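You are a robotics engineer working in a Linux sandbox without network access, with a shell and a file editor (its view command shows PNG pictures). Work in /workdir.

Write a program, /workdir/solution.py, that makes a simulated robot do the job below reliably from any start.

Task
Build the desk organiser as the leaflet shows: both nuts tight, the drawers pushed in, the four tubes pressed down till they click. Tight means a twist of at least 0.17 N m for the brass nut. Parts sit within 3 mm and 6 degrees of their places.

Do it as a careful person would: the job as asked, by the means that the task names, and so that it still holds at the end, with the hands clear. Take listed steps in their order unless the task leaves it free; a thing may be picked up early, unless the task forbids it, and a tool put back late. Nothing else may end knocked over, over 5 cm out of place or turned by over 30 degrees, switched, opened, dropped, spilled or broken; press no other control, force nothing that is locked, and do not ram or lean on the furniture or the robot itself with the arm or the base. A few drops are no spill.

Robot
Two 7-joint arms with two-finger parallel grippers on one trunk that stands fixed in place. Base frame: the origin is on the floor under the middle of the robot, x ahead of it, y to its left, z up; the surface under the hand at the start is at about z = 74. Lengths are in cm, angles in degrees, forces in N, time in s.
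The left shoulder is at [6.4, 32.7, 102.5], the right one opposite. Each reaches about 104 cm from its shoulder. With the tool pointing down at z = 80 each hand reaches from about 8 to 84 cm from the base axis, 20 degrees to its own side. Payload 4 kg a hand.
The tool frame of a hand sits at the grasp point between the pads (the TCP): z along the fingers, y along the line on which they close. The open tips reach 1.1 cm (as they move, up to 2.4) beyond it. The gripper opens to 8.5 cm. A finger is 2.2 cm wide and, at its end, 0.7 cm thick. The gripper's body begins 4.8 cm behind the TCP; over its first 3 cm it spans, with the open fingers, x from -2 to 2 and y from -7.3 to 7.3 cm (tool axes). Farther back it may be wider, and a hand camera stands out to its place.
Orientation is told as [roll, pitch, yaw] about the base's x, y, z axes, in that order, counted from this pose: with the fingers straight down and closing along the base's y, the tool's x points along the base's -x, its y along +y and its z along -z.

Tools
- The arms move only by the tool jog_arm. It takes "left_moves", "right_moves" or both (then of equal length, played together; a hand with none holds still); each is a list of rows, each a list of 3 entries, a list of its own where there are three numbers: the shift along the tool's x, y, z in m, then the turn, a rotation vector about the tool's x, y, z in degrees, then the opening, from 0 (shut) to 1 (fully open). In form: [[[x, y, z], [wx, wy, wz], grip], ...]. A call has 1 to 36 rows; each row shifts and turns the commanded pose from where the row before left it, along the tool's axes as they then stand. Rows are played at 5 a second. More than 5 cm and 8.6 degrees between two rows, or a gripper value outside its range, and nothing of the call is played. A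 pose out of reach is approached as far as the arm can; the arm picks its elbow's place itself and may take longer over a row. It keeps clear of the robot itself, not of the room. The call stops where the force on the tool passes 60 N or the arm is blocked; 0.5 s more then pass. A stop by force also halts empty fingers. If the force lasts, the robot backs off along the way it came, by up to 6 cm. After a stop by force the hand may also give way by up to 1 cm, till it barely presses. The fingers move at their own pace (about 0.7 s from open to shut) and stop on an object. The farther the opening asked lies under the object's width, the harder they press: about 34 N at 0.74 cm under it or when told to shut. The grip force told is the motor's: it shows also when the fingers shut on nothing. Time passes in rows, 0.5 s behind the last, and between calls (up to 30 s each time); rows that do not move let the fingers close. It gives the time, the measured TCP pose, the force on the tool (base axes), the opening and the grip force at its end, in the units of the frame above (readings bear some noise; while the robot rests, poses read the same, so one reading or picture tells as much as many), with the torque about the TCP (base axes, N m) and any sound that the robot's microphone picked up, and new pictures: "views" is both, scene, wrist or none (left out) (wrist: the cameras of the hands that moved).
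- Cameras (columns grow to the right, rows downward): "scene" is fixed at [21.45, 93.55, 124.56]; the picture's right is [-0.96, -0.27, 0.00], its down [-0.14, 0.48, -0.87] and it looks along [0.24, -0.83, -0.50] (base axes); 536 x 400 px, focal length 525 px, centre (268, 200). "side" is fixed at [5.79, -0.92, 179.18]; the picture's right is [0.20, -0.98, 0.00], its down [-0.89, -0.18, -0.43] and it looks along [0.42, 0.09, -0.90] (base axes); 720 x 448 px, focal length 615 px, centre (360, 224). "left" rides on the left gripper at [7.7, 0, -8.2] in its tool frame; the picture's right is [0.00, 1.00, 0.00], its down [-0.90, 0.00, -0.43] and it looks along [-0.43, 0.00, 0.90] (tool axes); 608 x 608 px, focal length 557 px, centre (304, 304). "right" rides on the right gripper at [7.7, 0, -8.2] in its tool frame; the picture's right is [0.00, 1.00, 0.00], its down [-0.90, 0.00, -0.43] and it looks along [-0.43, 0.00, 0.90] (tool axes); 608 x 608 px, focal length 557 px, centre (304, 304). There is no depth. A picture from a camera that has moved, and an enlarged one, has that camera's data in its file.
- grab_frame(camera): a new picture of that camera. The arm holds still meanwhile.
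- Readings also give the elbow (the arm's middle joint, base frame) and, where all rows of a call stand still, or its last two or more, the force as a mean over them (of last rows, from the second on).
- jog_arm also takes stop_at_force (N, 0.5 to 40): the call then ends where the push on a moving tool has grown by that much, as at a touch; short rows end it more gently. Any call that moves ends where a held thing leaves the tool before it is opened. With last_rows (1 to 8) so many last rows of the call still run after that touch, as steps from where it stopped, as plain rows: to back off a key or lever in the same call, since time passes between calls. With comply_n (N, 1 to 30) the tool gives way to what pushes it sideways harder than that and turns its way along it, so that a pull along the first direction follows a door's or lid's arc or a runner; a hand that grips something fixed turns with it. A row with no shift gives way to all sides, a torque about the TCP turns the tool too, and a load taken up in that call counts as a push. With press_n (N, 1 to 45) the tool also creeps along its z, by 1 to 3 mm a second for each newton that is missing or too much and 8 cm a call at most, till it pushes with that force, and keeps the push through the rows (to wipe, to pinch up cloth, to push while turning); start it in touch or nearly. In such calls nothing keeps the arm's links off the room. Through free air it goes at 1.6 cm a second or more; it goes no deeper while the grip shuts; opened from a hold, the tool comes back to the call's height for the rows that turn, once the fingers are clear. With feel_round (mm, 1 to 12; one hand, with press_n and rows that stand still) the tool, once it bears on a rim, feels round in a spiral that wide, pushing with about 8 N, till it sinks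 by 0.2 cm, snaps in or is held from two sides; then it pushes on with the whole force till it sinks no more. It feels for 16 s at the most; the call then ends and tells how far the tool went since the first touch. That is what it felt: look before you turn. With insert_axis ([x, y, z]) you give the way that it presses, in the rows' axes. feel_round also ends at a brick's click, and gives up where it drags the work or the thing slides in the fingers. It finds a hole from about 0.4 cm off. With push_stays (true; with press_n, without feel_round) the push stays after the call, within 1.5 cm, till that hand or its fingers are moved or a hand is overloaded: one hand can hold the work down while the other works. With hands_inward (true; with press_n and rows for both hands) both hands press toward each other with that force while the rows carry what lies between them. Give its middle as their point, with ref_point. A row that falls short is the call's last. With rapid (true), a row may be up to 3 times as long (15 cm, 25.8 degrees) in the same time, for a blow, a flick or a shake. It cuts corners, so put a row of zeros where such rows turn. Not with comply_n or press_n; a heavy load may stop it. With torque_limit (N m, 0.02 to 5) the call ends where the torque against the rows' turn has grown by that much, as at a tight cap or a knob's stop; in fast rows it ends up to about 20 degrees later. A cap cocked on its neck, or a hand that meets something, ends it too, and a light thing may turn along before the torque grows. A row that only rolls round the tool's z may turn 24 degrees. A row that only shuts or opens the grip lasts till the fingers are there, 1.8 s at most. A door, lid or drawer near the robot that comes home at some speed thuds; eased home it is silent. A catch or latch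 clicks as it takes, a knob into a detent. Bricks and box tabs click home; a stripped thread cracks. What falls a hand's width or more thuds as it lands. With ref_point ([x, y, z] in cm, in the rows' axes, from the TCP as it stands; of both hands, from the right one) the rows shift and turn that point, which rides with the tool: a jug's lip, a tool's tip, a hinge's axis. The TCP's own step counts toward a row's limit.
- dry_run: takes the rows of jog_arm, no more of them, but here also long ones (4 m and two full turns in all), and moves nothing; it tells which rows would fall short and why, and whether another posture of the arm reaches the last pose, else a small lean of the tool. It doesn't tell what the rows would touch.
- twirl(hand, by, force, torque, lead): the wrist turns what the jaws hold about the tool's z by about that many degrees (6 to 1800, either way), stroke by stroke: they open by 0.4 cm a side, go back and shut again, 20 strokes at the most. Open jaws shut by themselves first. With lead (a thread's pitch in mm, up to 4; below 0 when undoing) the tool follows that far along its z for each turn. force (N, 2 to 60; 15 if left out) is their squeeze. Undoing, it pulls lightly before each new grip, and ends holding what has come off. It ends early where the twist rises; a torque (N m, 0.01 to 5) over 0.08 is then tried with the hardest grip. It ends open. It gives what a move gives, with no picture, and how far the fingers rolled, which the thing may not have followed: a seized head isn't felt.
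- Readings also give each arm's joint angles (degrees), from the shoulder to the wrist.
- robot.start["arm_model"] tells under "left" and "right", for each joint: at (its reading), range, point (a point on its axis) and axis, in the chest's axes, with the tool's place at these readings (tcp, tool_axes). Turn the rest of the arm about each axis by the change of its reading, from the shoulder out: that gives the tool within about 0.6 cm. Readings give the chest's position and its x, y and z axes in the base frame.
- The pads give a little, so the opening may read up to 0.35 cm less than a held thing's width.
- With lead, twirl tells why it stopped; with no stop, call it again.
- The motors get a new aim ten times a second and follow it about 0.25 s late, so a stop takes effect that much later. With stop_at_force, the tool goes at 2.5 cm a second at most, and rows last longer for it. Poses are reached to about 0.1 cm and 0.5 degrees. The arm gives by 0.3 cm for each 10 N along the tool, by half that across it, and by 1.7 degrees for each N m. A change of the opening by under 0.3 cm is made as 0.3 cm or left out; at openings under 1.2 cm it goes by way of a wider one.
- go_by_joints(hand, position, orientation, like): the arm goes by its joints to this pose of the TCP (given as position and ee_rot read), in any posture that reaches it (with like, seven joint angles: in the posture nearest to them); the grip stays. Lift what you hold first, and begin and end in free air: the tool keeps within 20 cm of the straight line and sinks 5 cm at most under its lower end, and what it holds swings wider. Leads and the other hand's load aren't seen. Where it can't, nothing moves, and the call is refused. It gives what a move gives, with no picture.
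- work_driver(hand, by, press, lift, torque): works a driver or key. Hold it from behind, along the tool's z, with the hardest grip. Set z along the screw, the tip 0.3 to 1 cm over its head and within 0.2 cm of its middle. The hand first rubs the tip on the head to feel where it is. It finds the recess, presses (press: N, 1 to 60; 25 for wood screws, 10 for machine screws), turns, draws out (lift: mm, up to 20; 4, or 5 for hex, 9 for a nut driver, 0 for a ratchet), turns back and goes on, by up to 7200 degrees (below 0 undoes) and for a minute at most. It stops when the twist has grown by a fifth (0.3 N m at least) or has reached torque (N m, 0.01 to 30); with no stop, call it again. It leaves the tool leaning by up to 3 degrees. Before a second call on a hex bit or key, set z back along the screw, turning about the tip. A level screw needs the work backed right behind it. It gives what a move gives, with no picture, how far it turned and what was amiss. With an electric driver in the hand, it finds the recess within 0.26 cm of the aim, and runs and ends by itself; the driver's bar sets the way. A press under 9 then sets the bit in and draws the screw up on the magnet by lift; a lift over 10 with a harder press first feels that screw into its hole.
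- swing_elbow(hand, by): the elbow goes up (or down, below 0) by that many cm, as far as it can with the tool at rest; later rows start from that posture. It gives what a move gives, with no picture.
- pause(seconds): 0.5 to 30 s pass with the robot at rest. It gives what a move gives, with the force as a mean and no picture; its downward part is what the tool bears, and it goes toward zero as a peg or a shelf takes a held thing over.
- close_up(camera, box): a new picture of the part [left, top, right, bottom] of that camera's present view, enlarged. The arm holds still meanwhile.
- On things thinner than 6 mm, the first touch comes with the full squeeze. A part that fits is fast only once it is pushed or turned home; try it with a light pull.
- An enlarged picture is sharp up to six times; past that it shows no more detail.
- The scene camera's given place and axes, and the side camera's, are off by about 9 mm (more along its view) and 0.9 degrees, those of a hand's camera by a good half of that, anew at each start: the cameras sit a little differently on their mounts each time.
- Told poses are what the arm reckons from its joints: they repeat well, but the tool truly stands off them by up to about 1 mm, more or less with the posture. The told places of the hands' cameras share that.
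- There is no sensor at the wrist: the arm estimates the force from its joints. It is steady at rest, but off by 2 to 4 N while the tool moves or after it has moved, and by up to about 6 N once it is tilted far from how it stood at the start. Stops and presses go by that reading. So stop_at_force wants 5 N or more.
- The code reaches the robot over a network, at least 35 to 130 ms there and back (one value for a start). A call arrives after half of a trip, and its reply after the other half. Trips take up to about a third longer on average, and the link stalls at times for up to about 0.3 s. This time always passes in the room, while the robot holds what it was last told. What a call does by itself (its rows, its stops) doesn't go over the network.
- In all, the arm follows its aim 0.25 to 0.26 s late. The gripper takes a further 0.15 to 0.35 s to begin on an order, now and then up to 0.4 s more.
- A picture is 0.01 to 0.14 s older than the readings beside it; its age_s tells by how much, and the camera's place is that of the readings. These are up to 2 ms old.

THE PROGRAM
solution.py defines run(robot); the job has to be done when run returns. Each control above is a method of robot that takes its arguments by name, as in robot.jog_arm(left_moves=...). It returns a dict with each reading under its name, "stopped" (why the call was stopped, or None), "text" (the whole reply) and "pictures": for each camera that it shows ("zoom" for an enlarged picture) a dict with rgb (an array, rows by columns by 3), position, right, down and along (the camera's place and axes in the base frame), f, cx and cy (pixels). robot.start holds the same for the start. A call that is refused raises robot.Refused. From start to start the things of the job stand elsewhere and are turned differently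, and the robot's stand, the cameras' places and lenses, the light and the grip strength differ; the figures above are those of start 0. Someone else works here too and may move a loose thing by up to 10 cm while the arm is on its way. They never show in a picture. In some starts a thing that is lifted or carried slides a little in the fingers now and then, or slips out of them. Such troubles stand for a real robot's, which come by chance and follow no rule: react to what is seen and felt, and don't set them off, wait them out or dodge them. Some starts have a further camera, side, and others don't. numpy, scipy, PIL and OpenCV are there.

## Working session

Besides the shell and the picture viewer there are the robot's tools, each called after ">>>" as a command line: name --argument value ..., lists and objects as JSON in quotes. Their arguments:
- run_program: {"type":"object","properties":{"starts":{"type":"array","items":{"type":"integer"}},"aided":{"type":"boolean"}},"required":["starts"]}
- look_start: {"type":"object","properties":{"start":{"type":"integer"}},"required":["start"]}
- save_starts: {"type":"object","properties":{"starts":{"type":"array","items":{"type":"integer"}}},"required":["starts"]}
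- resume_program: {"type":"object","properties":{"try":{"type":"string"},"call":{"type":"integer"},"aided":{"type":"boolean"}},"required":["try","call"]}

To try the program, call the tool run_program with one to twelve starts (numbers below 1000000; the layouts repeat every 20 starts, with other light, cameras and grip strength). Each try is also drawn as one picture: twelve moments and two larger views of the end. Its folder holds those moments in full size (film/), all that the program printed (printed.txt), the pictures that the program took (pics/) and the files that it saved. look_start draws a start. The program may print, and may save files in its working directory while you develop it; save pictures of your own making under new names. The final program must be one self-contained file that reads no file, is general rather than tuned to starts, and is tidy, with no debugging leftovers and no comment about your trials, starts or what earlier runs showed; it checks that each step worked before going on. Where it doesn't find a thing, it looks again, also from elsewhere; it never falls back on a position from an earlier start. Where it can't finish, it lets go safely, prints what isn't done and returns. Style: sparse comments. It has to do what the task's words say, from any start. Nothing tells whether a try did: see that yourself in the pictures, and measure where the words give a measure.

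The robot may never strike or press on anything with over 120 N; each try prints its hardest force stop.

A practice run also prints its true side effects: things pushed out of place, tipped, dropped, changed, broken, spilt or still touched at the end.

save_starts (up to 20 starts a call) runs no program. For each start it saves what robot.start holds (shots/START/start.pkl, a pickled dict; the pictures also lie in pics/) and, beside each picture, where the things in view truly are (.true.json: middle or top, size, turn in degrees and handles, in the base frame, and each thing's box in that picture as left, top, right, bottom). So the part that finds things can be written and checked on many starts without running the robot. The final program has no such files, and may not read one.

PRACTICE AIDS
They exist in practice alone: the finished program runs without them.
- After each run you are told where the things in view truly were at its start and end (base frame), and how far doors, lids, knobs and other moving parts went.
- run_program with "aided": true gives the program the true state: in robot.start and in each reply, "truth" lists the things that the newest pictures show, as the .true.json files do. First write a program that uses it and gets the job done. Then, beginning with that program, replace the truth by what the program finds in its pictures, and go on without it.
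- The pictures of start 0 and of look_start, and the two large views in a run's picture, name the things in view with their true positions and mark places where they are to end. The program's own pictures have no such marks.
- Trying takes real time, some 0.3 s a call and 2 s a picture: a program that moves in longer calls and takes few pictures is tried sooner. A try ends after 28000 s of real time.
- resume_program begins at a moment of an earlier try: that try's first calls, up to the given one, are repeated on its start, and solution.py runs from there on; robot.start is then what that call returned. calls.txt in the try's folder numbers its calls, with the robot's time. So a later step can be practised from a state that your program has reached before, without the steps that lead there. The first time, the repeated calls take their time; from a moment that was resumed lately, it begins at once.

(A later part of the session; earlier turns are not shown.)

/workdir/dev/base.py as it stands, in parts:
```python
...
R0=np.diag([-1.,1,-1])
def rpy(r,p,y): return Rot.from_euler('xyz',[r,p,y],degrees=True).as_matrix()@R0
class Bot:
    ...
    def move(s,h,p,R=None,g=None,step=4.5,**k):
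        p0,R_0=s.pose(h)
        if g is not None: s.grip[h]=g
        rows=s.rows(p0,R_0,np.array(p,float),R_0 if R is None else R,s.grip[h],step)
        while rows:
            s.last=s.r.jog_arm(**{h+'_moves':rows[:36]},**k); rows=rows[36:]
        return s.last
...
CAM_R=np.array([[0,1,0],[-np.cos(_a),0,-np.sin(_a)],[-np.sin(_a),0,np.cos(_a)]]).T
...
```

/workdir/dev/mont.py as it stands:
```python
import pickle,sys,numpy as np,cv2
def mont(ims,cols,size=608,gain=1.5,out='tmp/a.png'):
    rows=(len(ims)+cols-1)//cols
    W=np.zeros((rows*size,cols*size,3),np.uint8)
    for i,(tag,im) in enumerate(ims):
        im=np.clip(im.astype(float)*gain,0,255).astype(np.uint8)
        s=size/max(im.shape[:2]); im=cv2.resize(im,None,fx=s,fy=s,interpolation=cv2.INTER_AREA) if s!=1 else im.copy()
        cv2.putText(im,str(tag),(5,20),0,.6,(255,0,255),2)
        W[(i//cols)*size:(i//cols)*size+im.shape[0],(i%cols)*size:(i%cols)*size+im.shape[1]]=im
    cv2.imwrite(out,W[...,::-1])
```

View /workdir/tmp/a.png

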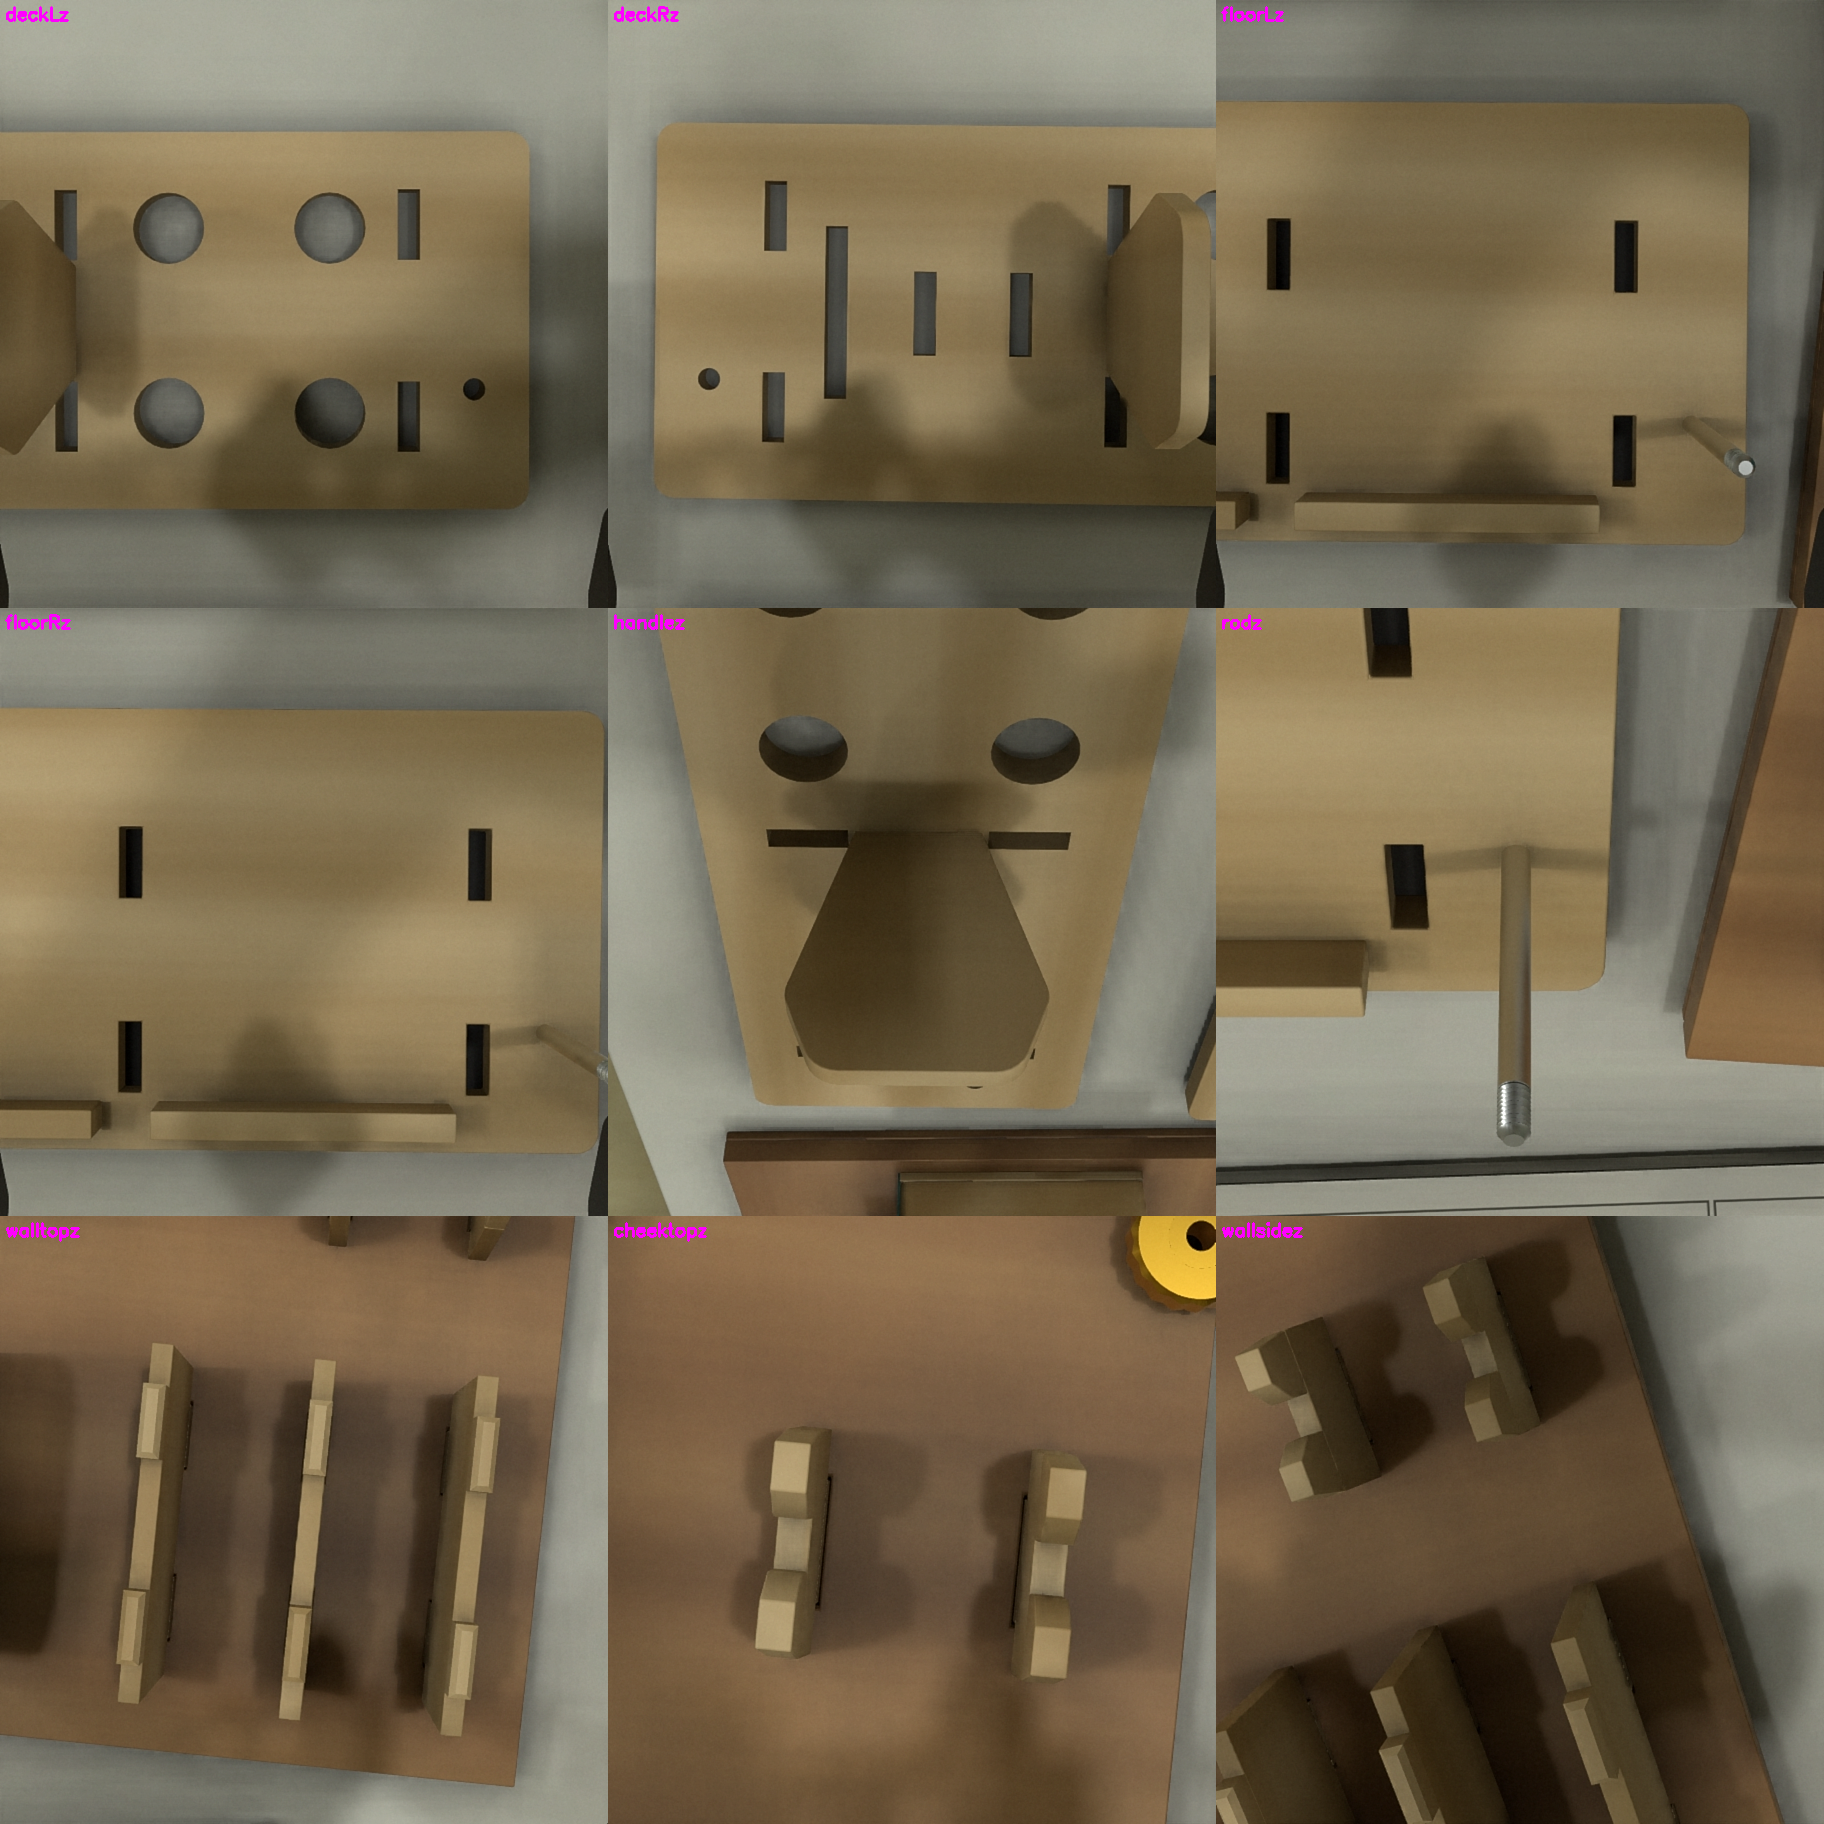

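View /workdir/tmp/b.png

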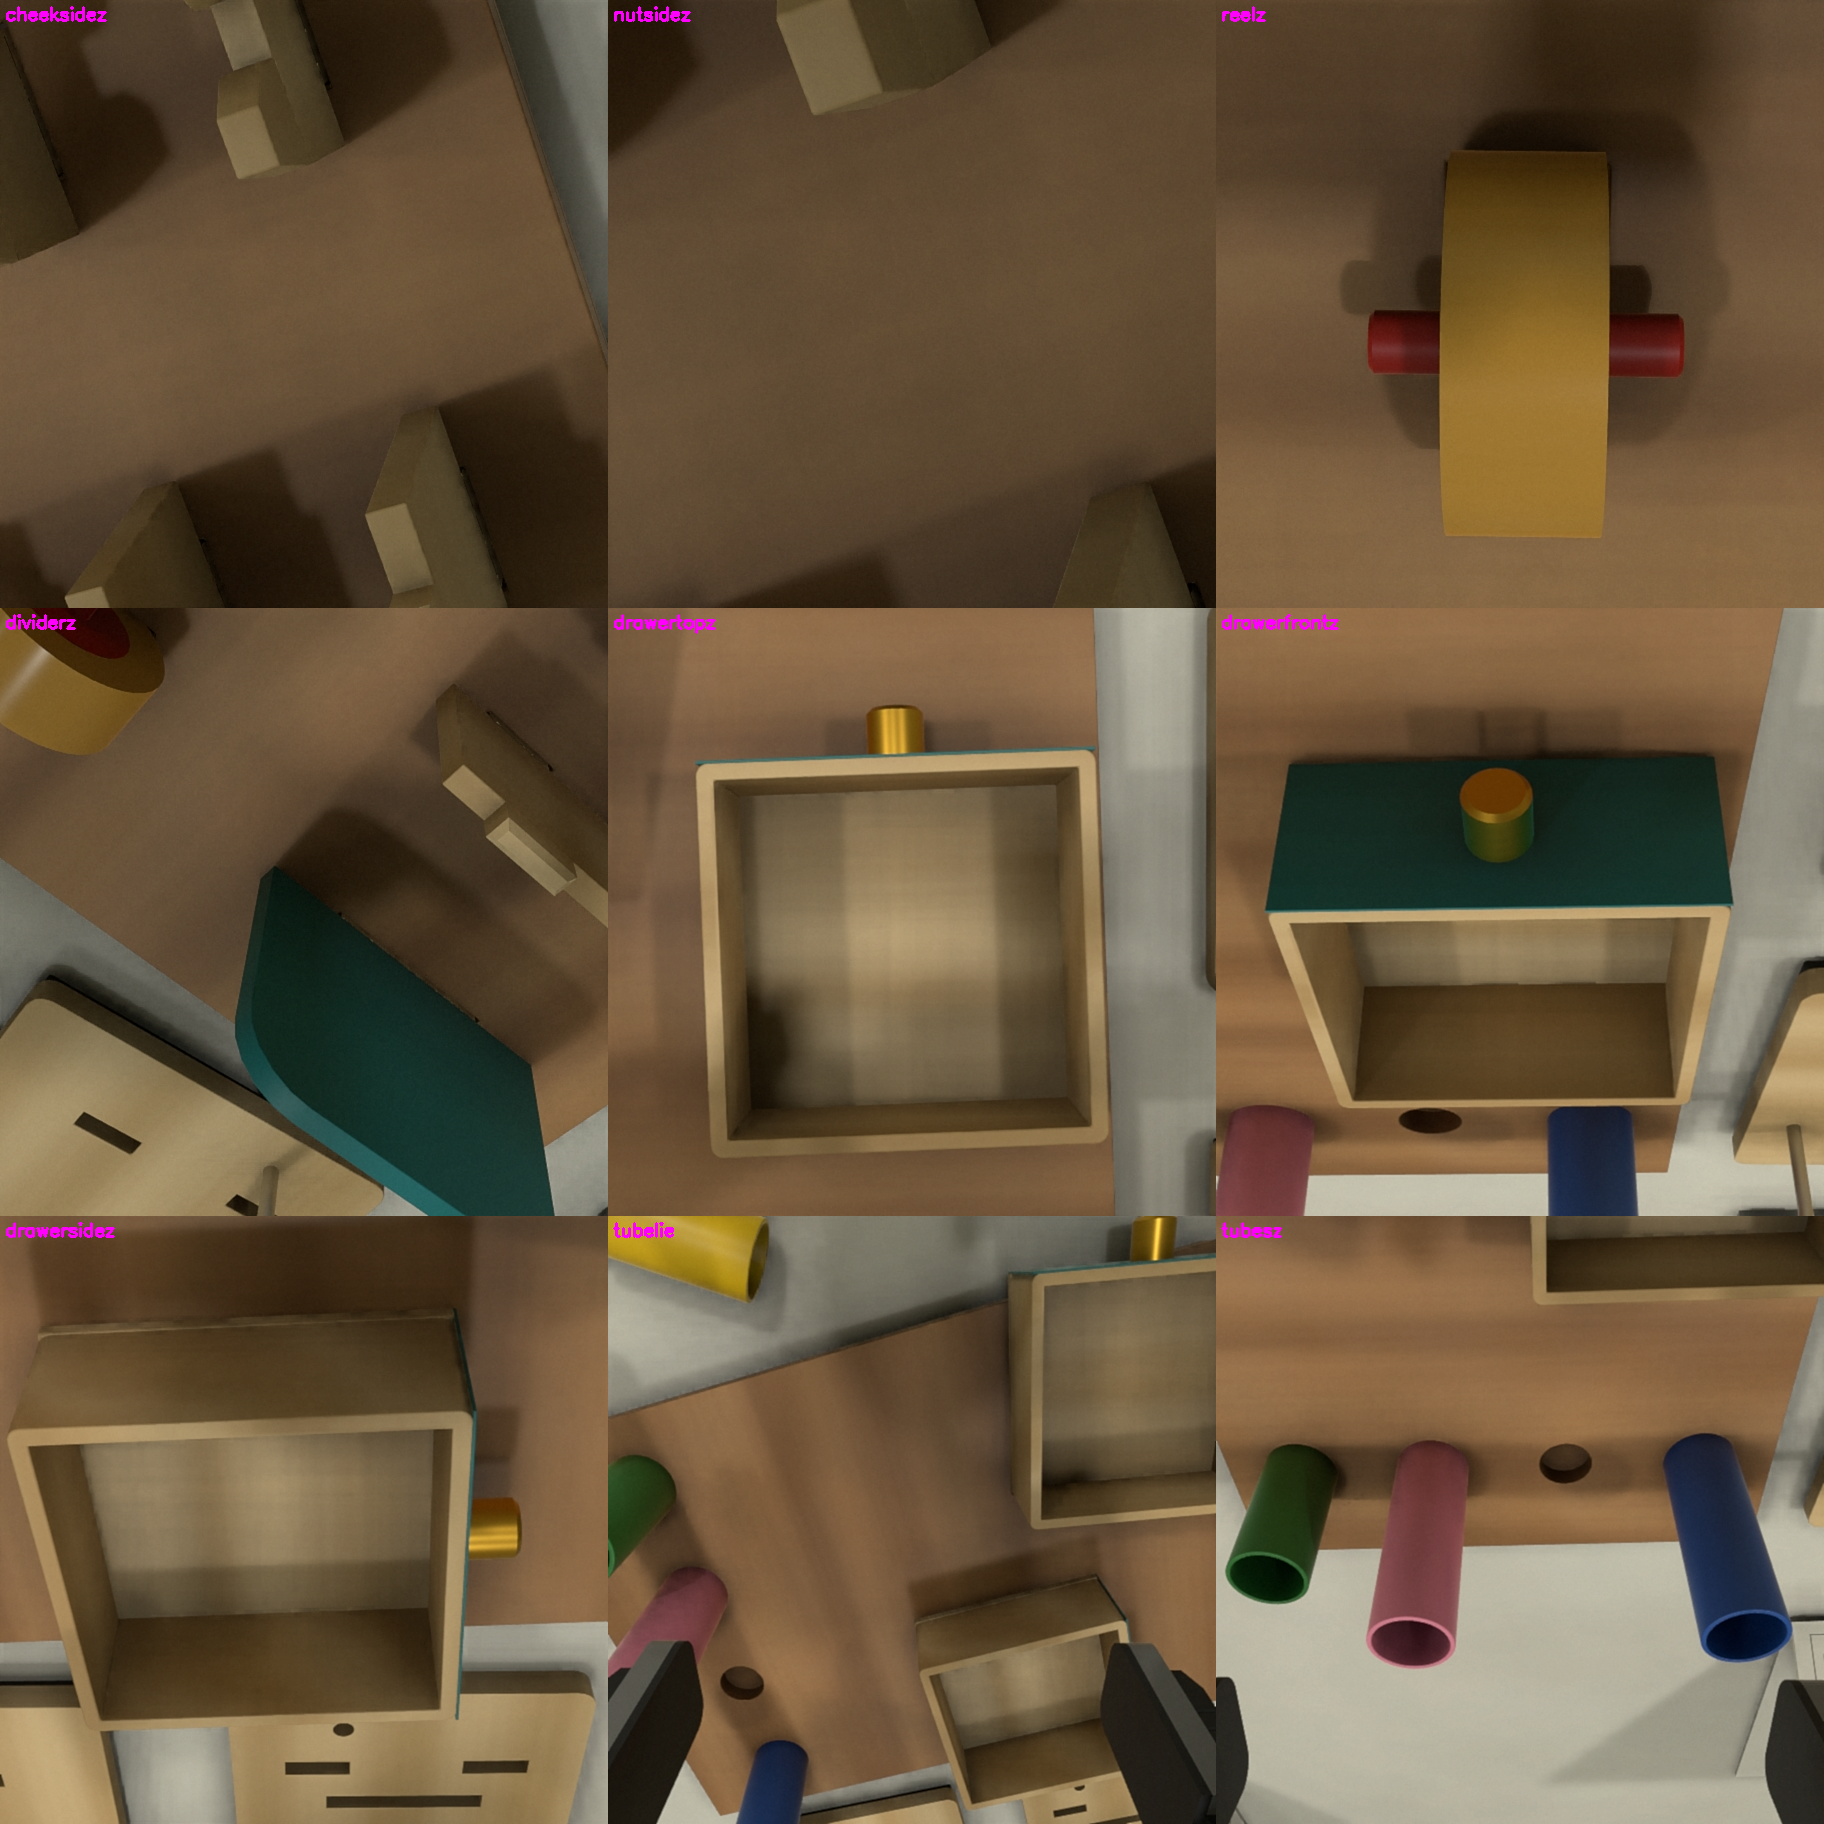

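```bash
cd /workdir; python3 -c "
import pickle
for s in range(20):
    st=pickle.load(open(f'shots/{s}/start.pkl','rb'))
    print(s,[round(x) for x in st['left_joint angles']],[round(x) for x in st['right_joint angles']])
"; grep -A1 -E "^(cal[0146]|deckL|rod|reel|cheektop) " runs/003_start0/printed.txt | sed -E 's/F=.*gf=[0-9.]*//' | cut -c1-150 | head -24
cat dev/base.py > solution.py; cat >> solution.py <<'E'
def camrot(p):
    C=np.array([p['right'],p['down'],p['along']]).T
    return np.round(Rot.from_matrix(C@CAM_R.T@R0.T).as_euler('xyz',degrees=True),3)
def run(robot):
    b=Bot(robot)
    def pr(tag,r): print(tag,r['t'],r['left_position'],r['left_ee_rot'],r['left_force'],r['left_width'], *( [camrot(r['pictures']['left']),r['pictures']['left']['position']] if 'left' in r.get('pictures',{}) else []))
    pr('start',robot.start)
    r=b.move('left',[50,20,95],rpy(0,0,0)); pr('mv',r)
    for i in range(3): r=robot.pause(seconds=.5); pr('pause',r)
    for i in range(2): r=robot.jog_arm(left_moves=[[[0,0,0],[0,0,0],1]],views='wrist'); pr('zero',r)
    for i in range(6): r=robot.jog_arm(left_moves=[[[0,0.0003,0],[0,0,0],1]]); pr('y+.03',r)
    for i in range(4): r=robot.jog_arm(left_moves=[[[0,-0.0003,0],[0,0,0],1]]); pr('y-.03',r)
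    for i in range(4): r=robot.jog_arm(left_moves=[[[0,0,0],[0,0,.2],1]],views='wrist'); pr('rz+.2',r)
    for i in range(3): r=robot.jog_arm(left_moves=[[[0,0,0],[0,0,-.2],1]],views='wrist'); pr('rz-.2',r)
    for i in range(2):
        r=robot.jog_arm(left_moves=[[[0,0,.04],[0,0,0],1]]); pr('dn',r)
        r=robot.jog_arm(left_moves=[[[0,0,-.04],[0,0,0],1]]); pr('up',r)
    r=robot.dry_run(left_moves=[[[0,0,0],[0,0,120],1],[[0,.1,0],[0,0,0],1]]); print(r)
    r=robot.dry_run(left_moves=[[[0,0,0],[0,0,-120],1],[[0,.1,0],[0,0,0],1]]); print(r)
    b.last=robot.pause(seconds=.5)
    r=b.move('left',[45,25,110],rpy(0,0,0)); q=r['left_joint angles']; print(q)
    try:
        r=robot.go_by_joints(hand='left',position=[45,25,110],orientation=[0,0,0],like=[q[0]-180,-q[1],q[2]-180,*q[3:]]); print(r['text'])
    except robot.Refused as e: print('refused',e)
E
```

```text
0 [129, -44, 74, 88, 43, 102, 131] [21, 23, -18, 73, 7, 85, 141]
1 [-8, 21, -31, 81, 11, 81, 157] [-20, 30, -54, 86, 24, 76, 144]
2 [-8, 29, -39, 85, 18, 73, 147] [-14, 32, -50, 84, 25, 76, 142]
3 [-39, 38, -78, 84, 38, 88, 142] [-10, 31, -48, 78, 23, 80, 143]
4 [113, -32, 80, 92, 31, 94, 147] [42, 18, -3, 82, 1, 80, 135]
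5 [3, 15, -27, 86, 7, 81, 150] [-16, 32, -54, 83, 26, 78, 141]
6 [-2, 27, -32, 80, 14, 76, 150] [-38, 30, -76, 82, 29, 90, 144]
7 [12, 18, -22, 78, 7, 86, 146] [-39, 38, -82, 90, 38, 85, 135]
8 [18, 34, 45, 77, -24, 78, -153] [8, 34, -32, 70, 18, 80, 142]
9 [-2, 13, -30, 87, 6, 82, 152] [-21, 33, -62, 81, 29, 83, 139]
10 [25, 24, -14, 74, 6, 83, 142] [-40, 34, -82, 84, 34, 90, 140]
11 [-9, 27, -37, 85, 17, 74, 150] [-17, 36, -53, 80, 28, 78, 144]
12 [-35, 39, -67, 78, 36, 85, 150] [7, 34, -32, 70, 17, 80, 142]
13 [-4, 18, -40, 84, 11, 82, 144] [-33, 33, -71, 87, 31, 83, 140]
14 [33, 23, 65, 86, -21, 84, -147] [35, 16, -9, 88, 2, 76, 136]
15 [-31, 26, -59, 89, 23, 78, 149] [-27, 32, -67, 81, 29, 86, 141]
16 [0, 17, -35, 82, 10, 84, 145] [-10, 17, -45, 83, 12, 85, 145]
17 [-14, 30, -50, 80, 22, 81, 144] [-21, 29, -57, 79, 24, 85, 145]
18 [-2, 21, -23, 81, 8, 79, 159] [-36, 20, -74, 90, 20, 84, 141]
19 [-46, 30, -80, 88, 29, 87, 146] [35, 16, -9, 86, 2, 78, 136]
cal0 [50.28 11.   98.31] t=4.8 p=[50.35, 11.18, 98.39] rot=[-0.1, 24.8, 0.0]  q=[174.9, -63.8, 99.1, 55.0, 43.0, 113.1, 124.9] stop=None
    t=6.3 p=[50.22, 10.83, 98.22] rot=[-0.1, 24.9, -0.1]  q=[175.1, -65.3, 95.9, 55.1, 45.4, 114.1, 123.1] stop=None
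cal1 [39.26 11.   99.32] t=8.6 p=[39.42, 10.94, 99.36] rot=[0.2, 0.2, 0.1]  q=[160.9, -47.7, 84.6, 99.6, 47.4, 87.7, 98.2] stop=None
    t=10.2 p=[39.05, 11.09, 99.37] rot=[0.2, 0.2, 0.1]  q=[160.5, -47.5, 84.2, 100.3, 47.2, 87.4, 97.9] stop=None
--
cal4 [ 44.39   8.81 100.29] t=19.3 p=[44.45, 8.81, 100.26] rot=[-0.4, 9.9, 40.4]  q=[162.2, -49.2, 93.8, 86.0, 39.8, 86.5, 73.2] stop=None
    t=20.1 p=[44.33, 8.89, 100.28] rot=[0.2, 10.2, 39.9]  q=[162.5, -49.6, 93.9, 85.5, 39.6, 87.3, 73.8] stop=None
--
cal6 [49.64 19.32 98.98] t=24.0 p=[49.64, 19.34, 98.94] rot=[-20.3, 25.1, -0.2]  q=[150.5, -72.3, 78.3, 71.7, 43.2, 105.4, 120.4] stop=None
    t=24.8 p=[49.68, 19.34, 98.96] rot=[-19.9, 25.1, 0.1]  q=[150.7, -72.2, 78.4, 71.5, 43.2, 105.5, 120.3] stop=None
--
deckL [43.35 18.   88.31] t=30.4 p=[43.33, 18.01, 88.34] rot=[0.1, 24.8, 0.3]  q=[158.3, -67.9, 97.1, 87.4, 45.4, 95.8, 116.4] stop=None
    t=31.2 p=[43.38, 17.97, 88.29] rot=[0.0, 24.9, -0.3]  q=[158.5, -68.1, 97.0, 87.2, 45.5, 96.0, 116.9] stop=None
--
rod [49.53 23.   91.18] t=46.2 p=[49.57, 22.92, 91.28] rot=[-0.2, -20.1, 0.1]  q=[146.3, -71.4, 71.3, 119.8, 84.7, 95.6, 91.5] stop=None
    t=47.0 p=[49.53, 23.02, 91.11] rot=[0.2, -20.0, -0.3]  q=[146.4, -71.4, 71.6, 119.9, 84.8, 95.8, 91.7] stop=None
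--
cheektop [50.05 45.5  91.31] t=53.1 p=[50.25, 45.65, 91.53] rot=[0.3, 25.7, 0.0]  q=[141.0, -56.8, 122.5, 68.9, 40.1, 102.1, 165.3] stop=None
    t=54.6 p=[50.04, 45.47, 91.36] rot=[-0.1, 25.1, -0.2]  q=[140.2, -56.5, 122.1, 70.4, 39.9, 100.8, 164.9] stop=None
--
reel [42.12 34.73 90.48] t=62.9 p=[42.12, 34.74, 90.5] rot=[0.3, 0.1, -5.0]  q=[123.0, -47.2, 93.4, 115.9, 51.2, 70.6, 134.3] stop=None
    t=63.6 p=[42.13, 34.73, 90.46] rot=[-0.4, 0.0, -5.0]  q=[122.4, -47.6, 93.0, 116.0, 51.1, 70.4, 134.8] stop=None
--
cal0 [50.28  8.   98.31] t=72.7 p=[49.99, 5.75, 98.6] rot=[0.0, 23.6, 0.0]  q=[31.9, 63.6, -18.6, 17.3, 0.8, 118.0, 137.2] stop=None
```

>>> run_program --starts '[0]'

```text
start 0: the program ran to its end; ended at 35 s after 32 calls; force stops 0; side effects: none; picture: runs/004_start0/film.png
truly, at the start (base frame, cm): organiser floor middle [55.6, 11.0, 77.6], turned -90.0 degrees; handled deck middle [40.0, 11.0, 77.9], turned -90.0 degrees; side wall middle [58.4, 46.8, 77.4], turned -95.0 degrees; side wall middle [57.9, 42.3, 77.4], turned -95.0 degrees; side wall middle [57.5, 37.8, 77.4], turned -95.0 degrees; little drawer middle [43.4, -11.0, 77.2], turned -88.0 degrees; little drawer middle [37.8, -25.2, 77.2], turned -9.0 degrees; forked cheek middle [46.9, 47.8, 77.1], turned -95.0 degrees; forked cheek middle [46.5, 43.4, 77.1], turned -95.0 degrees; tape reel middle [44.7, 34.5, 76.9], turned -95.0 degrees; note divider middle [56.9, 31.3, 78.6], turned -95.0 degrees; brass nut middle [40.9, 50.7, 76.0], turned -67.0 degrees; brass nut middle [39.2, 38.5, 76.0], turned -10.0 degrees; pencil tube middle [58.5, -19.3, 79.4], turned 92.0 degrees; pencil tube middle [58.0, -8.1, 79.4], turned 92.0 degrees; pencil tube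 middle [53.6, -33.9, 75.5], turned 149.0 degrees
truly, at the end (base frame, cm): organiser floor middle [55.6, 11.0, 77.6], turned -90.0 degrees; handled deck middle [40.0, 11.0, 77.9], turned -90.0 degrees; side wall middle [58.4, 46.8, 77.4], turned -95.0 degrees; side wall middle [57.9, 42.3, 77.4], turned -95.0 degrees; side wall middle [57.5, 37.8, 77.4], turned -95.0 degrees; little drawer middle [43.4, -11.0, 77.2], turned -88.0 degrees; little drawer middle [37.8, -25.2, 77.2], turned -9.0 degrees; forked cheek middle [46.9, 47.8, 77.1], turned -95.0 degrees; forked cheek middle [46.5, 43.4, 77.1], turned -95.0 degrees; tape reel middle [44.7, 34.5, 76.9], turned -95.0 degrees; note divider middle [56.9, 31.3, 78.6], turned -95.0 degrees; brass nut middle [40.9, 50.7, 76.0], turned -67.0 degrees; brass nut middle [39.2, 38.5, 76.0], turned -10.0 degrees; pencil tube middle [58.5, -19.3, 79.4], turned 92.0 degrees; pencil tube middle [58.0, -8.1, 79.4], turned 92.0 degrees; pencil tube middle [53.6, -33.9, 75.5], turned 149.0 degrees
2, 20.12, 95.0] [0.0, 0.0, 0.1] [0.5, 1.5, -0.4] 8.53
y-.03 13.8 [50.02, 20.12, 95.0] [0.0, 0.0, 0.1] [0.5, 1.5, -0.4] 8.53
y-.03 14.6 [50.04, 20.0, 95.0] [0.0, 0.0, 0.1] [1.0, 2.0, 0.1] 8.53
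rz+.2 15.4 [50.04, 20.01, 95.0] [0.0, 0.0, -0.4] [1.0, 1.8, 0.4] 8.53 [-0.091 -0.081 -0.439] [ 42.27  20.03 103.08]
rz+.2 16.2 [50.04, 20.01, 95.0] [0.0, 0.0, -0.4] [1.0, 1.8, 0.4] 8.53 [-0.093 -0.069 -0.416] [ 42.27  20.02 103.07]
rz+.2 17.1 [50.04, 20.01, 95.0] [0.0, 0.0, -0.4] [1.0, 1.8, 0.3] 8.53 [-0.084 -0.08  -0.413] [ 42.27  20.02 103.07]
rz+.2 17.9 [50.04, 20.01, 95.01] [0.0, 0.0, -0.9] [1.2, 2.3, -0.1] 8.53 [-0.085 -0.075 -0.916] [ 42.27  20.09 103.08]
rz-.2 18.7 [50.04, 20.01, 95.0] [0.0, 0.0, -0.9] [1.3, 2.2, -0.1] 8.53 [-0.085 -0.063 -0.916] [ 42.27  20.09 103.07]
rz-.2 19.5 [50.04, 20.01, 95.0] [0.0, 0.0, -0.4] [1.5, 1.5, -0.2] 8.53 [-0.042 -0.074 -0.413] [ 42.27  20.02 103.08]
rz-.2 20.3 [50.04, 20.01, 95.0] [0.0, 0.0, -0.4] [1.5, 1.6, -0.2] 8.53 [-0.045 -0.076 -0.413] [ 42.27  20.02 103.08]
dn 21.2 [49.96, 19.98, 90.99] [0.0, 0.0, -0.4] [1.1, -2.3, -0.2] 8.53
up 21.9 [49.99, 20.06, 95.07] [-0.1, -0.1, -0.4] [1.1, 0.2, -0.9] 8.53
dn 22.7 [50.0, 19.96, 91.05] [0.0, 0.0, -0.4] [2.6, 0.6, -0.7] 8.53
up 23.7 [50.01, 20.04, 95.02] [-0.1, -0.1, -0.4] [1.3, -0.7, -2.1] 8.53
{'stopped': None, 'text': 'left hand would fall short: row 1, 2 (row 1: joint 6, 7 at its end (1 is at the shoulder); short by 0.1 cm and 46.0 degrees; another posture of the arm reaches the last pose)', 'left hand would fall short': 'row 1, 2 (row 1: joint 6, 7 at its end (1 is at the shoulder); short by 0.1 cm and 46.0 degrees; another posture of the arm reaches the last pose)', 'pictures': {}}
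{'stopped': None, 'text': 'every row is in reach', 'every row is in reach': '', 'pictures': {}}
[138.7, -42.1, 77.7, 85.3, 42.2, 101.4, 125.2]
t: 34.9
left_position: [44.99, 25.02, 109.95]
left_ee_rot: [0.0, 0.2, -0.2]
left_force: [-0.5, -1.4, -1.3]
left_ft_torque: [0.16, -0.13, -0.08]
left_width: 8.53
left_finger_force: 0.1
left_joint angles: [-36.3, 40.7, -96.5, 81.7, 41.1, 100.6, 127.1]
left_elbow: [27.02, 50.01, 134.81]
right_position: [45.39, -7.4, 107.45]
right_ee_rot: [0.0, 0.0, 0.1]
right_force: [-0.1, 0.4, -0.2]
right_ft_torque: [-0.03, 0.01, -0.15]
right_width: 8.53
right_finger_force: 0.1
right_joint angles: [21.3, 23.2, -18.4, 73.3, 7.2, 84.7, 141.1]
right_elbow: [21.52, -27.6, 141.21]
chest position: [-0.01, -0.01, 102.47]
chest axes: [[1.0, 0.0, 0.0], [0.0, 1.0, 0.0], [0.0, 0.0, 1.0]]
```

```bash
cd /workdir; head -30 runs/004_start0/printed.txt | cut -c1-200
```

```text
start 0.0 [44.46, 31.25, 109.65] [0.0, 0.0, 0.1] [0.0, 0.0, 0.0] 8.53 [-0.075 -0.081  0.079] [ 36.71  31.19 117.74]
mv 1.8 [50.03, 19.99, 94.99] [0.0, 0.0, 0.1] [0.5, 1.4, -0.5] 8.53
pause 2.9 [50.04, 20.02, 95.02] [0.0, -0.1, 0.1] [0.6, 1.4, -0.6] 8.53
pause 4.0 [50.04, 20.02, 95.01] [0.0, 0.0, 0.1] [0.5, 1.4, -0.5] 8.53
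pause 5.1 [50.04, 20.02, 95.02] [0.0, 0.0, 0.1] [0.5, 1.5, -0.6] 8.53
zero 5.8 [50.04, 20.02, 95.02] [0.0, 0.0, 0.1] [0.5, 1.4, -0.5] 8.53 [-0.069 -0.071  0.093] [ 42.27  19.94 103.06]
zero 6.7 [50.04, 20.02, 95.02] [0.0, 0.0, 0.1] [0.6, 1.6, -0.5] 8.53 [-0.068 -0.071  0.09 ] [ 42.27  19.94 103.06]
y+.03 7.5 [50.04, 20.02, 95.02] [0.0, 0.0, 0.1] [0.6, 1.5, -0.6] 8.53
y+.03 8.3 [50.04, 20.02, 95.02] [0.0, 0.0, 0.1] [0.6, 1.5, -0.5] 8.53
y+.03 9.1 [50.04, 20.02, 95.02] [0.0, 0.0, 0.1] [0.5, 1.5, -0.5] 8.53
y+.03 9.9 [50.02, 20.13, 95.0] [0.0, 0.0, 0.1] [0.5, 1.5, -0.4] 8.53
y+.03 10.7 [50.02, 20.12, 95.0] [0.0, 0.0, 0.1] [0.5, 1.5, -0.4] 8.53
y+.03 11.5 [50.02, 20.12, 95.0] [0.0, 0.0, 0.1] [0.5, 1.5, -0.5] 8.53
y-.03 12.3 [50.02, 20.12, 95.0] [0.0, 0.0, 0.1] [0.5, 1.6, -0.5] 8.53
y-.03 13.1 [50.02, 20.12, 95.0] [0.0, 0.0, 0.1] [0.5, 1.5, -0.4] 8.53
y-.03 13.8 [50.02, 20.12, 95.0] [0.0, 0.0, 0.1] [0.5, 1.5, -0.4] 8.53
y-.03 14.6 [50.04, 20.0, 95.0] [0.0, 0.0, 0.1] [1.0, 2.0, 0.1] 8.53
rz+.2 15.4 [50.04, 20.01, 95.0] [0.0, 0.0, -0.4] [1.0, 1.8, 0.4] 8.53 [-0.091 -0.081 -0.439] [ 42.27  20.03 103.08]
rz+.2 16.2 [50.04, 20.01, 95.0] [0.0, 0.0, -0.4] [1.0, 1.8, 0.4] 8.53 [-0.093 -0.069 -0.416] [ 42.27  20.02 103.07]
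rz+.2 17.1 [50.04, 20.01, 95.0] [0.0, 0.0, -0.4] [1.0, 1.8, 0.3] 8.53 [-0.084 -0.08  -0.413] [ 42.27  20.02 103.07]
rz+.2 17.9 [50.04, 20.01, 95.01] [0.0, 0.0, -0.9] [1.2, 2.3, -0.1] 8.53 [-0.085 -0.075 -0.916] [ 42.27  20.09 103.08]
rz-.2 18.7 [50.04, 20.01, 95.0] [0.0, 0.0, -0.9] [1.3, 2.2, -0.1] 8.53 [-0.085 -0.063 -0.916] [ 42.27  20.09 103.07]
rz-.2 19.5 [50.04, 20.01, 95.0] [0.0, 0.0, -0.4] [1.5, 1.5, -0.2] 8.53 [-0.042 -0.074 -0.413] [ 42.27  20.02 103.08]
rz-.2 20.3 [50.04, 20.01, 95.0] [0.0, 0.0, -0.4] [1.5, 1.6, -0.2] 8.53 [-0.045 -0.076 -0.413] [ 42.27  20.02 103.08]
dn 21.2 [49.96, 19.98, 90.99] [0.0, 0.0, -0.4] [1.1, -2.3, -0.2] 8.53
up 21.9 [49.99, 20.06, 95.07] [-0.1, -0.1, -0.4] [1.1, 0.2, -0.9] 8.53
dn 22.7 [50.0, 19.96, 91.05] [0.0, 0.0, -0.4] [2.6, 0.6, -0.7] 8.53
up 23.7 [50.01, 20.04, 95.02] [-0.1, -0.1, -0.4] [1.3, -0.7, -2.1] 8.53
{'stopped': None, 'text': 'left hand would fall short: row 1, 2 (row 1: joint 6, 7 at its end (1 is at the shoulder); short by 0.1 cm and 46.0 degrees; another posture of the arm reaches the last pose
{'stopped': None, 'text': 'every row is in reach', 'every row is in reach': '', 'pictures': {}}
```

```bash
cd /workdir; cat > dev/geo1.py <<'E'
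import pickle,numpy as np,cv2,sys
sys.path.insert(0,'dev')
from mont import mont
from scipy.spatial.transform import Rotation as Rot
from scipy.optimize import least_squares
o=pickle.load(open('runs/003_start0/survey.pkl','rb'))
V=[(t,h,p) for t,h,p in o if t.startswith(('cal','deck','floor'))]
G=dict(dw=13.5,dd=5.5,wy=10.,wx=2.8,sl=1.02,sw=.32,t1=3.,t2=7.7,tx=2.7,tr=1.03,ry=11.9,rx=2.,rr=.33,c1=-2.8,c2=-5.6,cl=1.22,dv=-8.2,dl=2.52,dz=74.6,fz=75.2,ff=-7.2,fb=5.5,fw=13.5,fwy=10.,fwx=2.8,fsl=1.02,fsw=.32)
names=list(G)
def seg(a,b,n):
    a=np.array(a,float);b=np.array(b,float);t=(np.arange(n)+.5)/n
    d=(b-a)/np.linalg.norm(b-a)
    return a+(b-a)*t[:,None],np.tile(d,(n,1))
def rect(cx,cy,hx,hy,z):
    m=.1
    return [seg([cx-hx+m,cy-hy,z],[cx+hx-m,cy-hy,z],5),seg([cx+hx,cy-hy+m,z],[cx+hx,cy+hy-m,z],2),seg([cx+hx-m,cy+hy,z],[cx-hx+m,cy+hy,z],5),seg([cx-hx,cy+hy-m,z],[cx-hx,cy-hy+m,z],2)]
def circ(cx,cy,r,z,n=12):
    a=np.arange(n)*2*np.pi/n
    return [(np.c_[cx+r*np.cos(a),cy+r*np.sin(a),np.full(n,z)],np.c_[-np.sin(a),np.cos(a),0*a])]
def model(g,pose):
    z=g['dz'];E=[]
    for y in(-g['wy'],g['wy']):
        for x in(-g['wx'],g['wx']):E+=rect(x,y,g['sl'],g['sw'],z)
    for y in(g['t1'],g['t2']):
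        for x in(-g['tx'],g['tx']):E+=circ(x,y,g['tr'],z)
    for y in(-g['ry'],g['ry']):E+=circ(g['rx'],y,g['rr'],z,8)
    for y in(g['c1'],g['c2']):E+=rect(0,y,g['cl'],g['sw'],z)
    E+=rect(0,g['dv'],g['dl'],g['sw'],z)
    F=[];z=g['fz']
    for y in(-g['fwy'],0,g['fwy']):
        for x in(-g['fwx'],g['fwx']):F+=rect(x,y,g['fsl'],g['fsw'],z)
    P=[];T=[]
    for e,ps in((E,pose[:3]),(F,pose[3:])):
        R=Rot.from_euler('z',ps[2],degrees=True).as_matrix()
        P.append(np.vstack([a for a,b in e])@R.T+[ps[0],ps[1],0]);T.append(np.vstack([b for a,b in e])@R.T)
    return np.vstack(P),np.vstack(T)
def cam(p,c,d=np.zeros(6)):
    R=np.array([p['right'],p['down'],p['along']]).T
    u,s,vt=np.linalg.svd(R);R=u@vt
    return p['position']+R@(c[:3]+d[:3]),R@Rot.from_rotvec(c[3:]+d[3:],degrees=True).as_matrix()
def proj(p,C,P):
    q=(P-C[0])@C[1]
    return q[:,:2]/q[:,2:]*p['f']+[p['cx']-.5,p['cy']-.5]
def meas(p,C,P,T,L):
    u=proj(p,C,P);t=proj(p,C,P+.01*T)-u;t/=np.linalg.norm(t,axis=1)[:,None]
    inn=np.cross([0,0,1],T);n=np.c_[-t[:,1],t[:,0]];n*=np.sign(((proj(p,C,P+.01*inn)-u)*n).sum(1))[:,None]
    s=np.arange(-L,L+.1,.5)
    im=cv2.GaussianBlur(p['rgb'][...,0].astype(np.float32),(0,0),.7)
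    pr=0
    for k in(-1,0,1):
        xy=(u[:,None]+n[:,None]*s[None,:,None]+k*t[:,None]).astype(np.float32)
        pr=pr+cv2.remap(im,xy[...,0],xy[...,1],cv2.INTER_LINEAR)/3
    d=-(pr[:,2:]-pr[:,:-2]);i=np.clip(d.argmax(1),1,d.shape[1]-2);r=np.arange(len(d))
    a,b,c=d[r,i-1],d[r,i],d[r,i+1]
    off=s[i+1]+.25*(a-c)/(a-2*b+c-1e-6)
    ok=(b>5)&(b>=a)&(b>=c)&(u>L+2).all(1)&(u<606-L).all(1)
    return u+n*off[:,None],n,ok
def unpack(x): return x[:6],{'left':x[6:12],'right':x[12:18]},dict(zip(names,x[18:18+len(names)])),x[18+len(names):].reshape(-1,6)
key=[t.rstrip('z')+h for t,h,p in V];uk=sorted(set(key));ki=[uk.index(k) for k in key]
pose=np.array([40,11,0,55.6+.85,11,0.])
# per view start by brute force
P,T=model(G,pose);D=[]
c0={'left':np.zeros(6),'right':np.zeros(6)}
M=[]
for t,h,p in V:
    C=cam(p,np.zeros(6));u=proj(p,C,P);tt=proj(p,C,P+.01*T)-u;tt/=np.linalg.norm(tt,axis=1)[:,None]
    inn=np.cross([0,0,1],T);n=np.c_[-tt[:,1],tt[:,0]];n*=np.sign(((proj(p,C,P+.01*inn)-u)*n).sum(1))[:,None]
    im=cv2.GaussianBlur(p['rgb'][...,0].astype(np.float32),(0,0),2.);gx=cv2.Sobel(im,5,1,0);gy=cv2.Sobel(im,5,0,1)
    best=(-1e9,)
    for dx in range(-40,41,2):
        for dy in range(-40,41,2):
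            w=np.round(u+[dx,dy]).astype(int);k=((w>=0)&(w<608)).all(1);w=w[k]
            sc=-(gx[w[:,1],w[:,0]]*n[k,0]+gy[w[:,1],w[:,0]]*n[k,1]).sum()
            if sc>best[0]:best=(sc,dx,dy)
    d=np.zeros(6);d[3]=np.degrees(best[2]/p['f']);d[4]=-np.degrees(best[1]/p['f'])
    for L in(6,4,3):
        m,n,ok=meas(p,cam(p,d),P,T,L)
        d=least_squares(lambda d:np.r_[((proj(p,cam(p,d),P)-m)*n).sum(1)[ok],d*.1],d,loss='cauchy',f_scale=1).x
    M.append(meas(p,cam(p,d),P,T,3))
x=np.r_[pose,np.zeros(12),[G[k] for k in names],np.zeros(6*len(uk))];x0=x.copy()
def res(x):
    ps,c,g,d=unpack(x);P,T=model(g,ps);out=[]
    for (t,h,p),(m,n,ok),k in zip(V,M,ki): out.append(((proj(p,cam(p,c[h],d[k]),P)-m)*n).sum(1)[ok])
    return np.r_[np.concatenate(out),(d/[.03,.03,.03,.05,.05,.05]).ravel()*.3,(x-x0)[:18+len(names)]*.01]
for it in range(3):
    r=least_squares(res,x,loss='soft_l1' if it==0 else 'cauchy',f_scale=.4,max_nfev=25,x_scale='jac');x=r.x
    ps,c,g,d=unpack(x);P,T=model(g,ps)
    M=[meas(p,cam(p,c[h],d[k]),P,T,2.5) for (t,h,p),k in zip(V,ki)]
    print(np.median(abs(r.fun)))
np.set_printoptions(precision=3,suppress=True)
print(ps,c,{k:round(float(v),3) for k,v in g.items()})
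for k,e in zip(uk,d):print(k,e)
pickle.dump(c,open('tmp/cal0.pkl','wb'))
E
time python3 dev/geo1.py
```

```text
0.1086603295464231
0.09696117292247268
0.09854650463862327
[39.963 10.93   0.051 56.427 10.944  0.056] {'left': array([ 0.141, -0.553, -0.423, -0.049, -0.366, -0.303]), 'right': array([ 0.133, -0.302,  0.038,  0.029,  0.31 , -0.352])} {'dw': 13.5, 'dd': 5.5, 'wy': 9.983, 'wx': 2.794, 'sl': 1.014, 'sw': 0.317, 't1': 2.996, 't2': 7.686, 'tx': 2.693, 'tr': 1.022, 'ry': 11.88, 'rx': 1.997, 'rr': 0.3, 'c1': -2.795, 'c2': -5.59, 'cl': 1.215, 'dv': -8.187, 'dl': 2.512, 'dz': 74.972, 'fz': 75.364, 'ff': -7.2, 'fb': 5.5, 'fw': 13.5, 'fwy': 9.981, 'fwx': 2.79, 'fsl': 1.02, 'fsw': 0.324}
cal0left [-0.01   0.001 -0.045  0.019 -0.016 -0.013]
cal0right [-0.008  0.005 -0.011  0.013  0.004 -0.002]
cal1left [ 0.011  0.006  0.012  0.001 -0.014  0.044]
cal1right [-0.008 -0.013 -0.033 -0.005  0.058 -0.007]
cal2left [ 0.02   0.017 -0.004 -0.01   0.021  0.007]
cal2right [ 0.02   0.004  0.035 -0.001 -0.019 -0.032]
cal3left [ 0.017 -0.016  0.02   0.012  0.048  0.028]
cal3right [ 0.011 -0.002  0.011 -0.063 -0.024  0.002]
cal4left [-0.012  0.01   0.011 -0.037 -0.08  -0.033]
cal4right [ 0.027  0.006  0.012 -0.04  -0.019  0.006]
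cal5left [-0.002  0.006  0.015 -0.022 -0.031 -0.019]
cal5right [-0.035 -0.015 -0.033  0.045  0.027  0.026]
cal6left [-0.026 -0.022 -0.004 -0.037 -0.057  0.008]
cal6right [-0.009  0.012  0.009  0.032 -0.004  0.004]
cal7left [-0.003 -0.018 -0.003  0.017  0.04   0.004]
deckLleft [ 0.005 -0.006 -0.005 -0.004  0.01   0.017]
deckRleft [-0.01   0.009 -0.034 -0.021  0.015 -0.011]
floorLleft [-0.004 -0.006 -0.012  0.044  0.005 -0.009]
floorRleft [ 0.013  0.014  0.021  0.056  0.011 -0.014]
real	0m29.847s
user	0m30.713s
sys	0m0.537s
```

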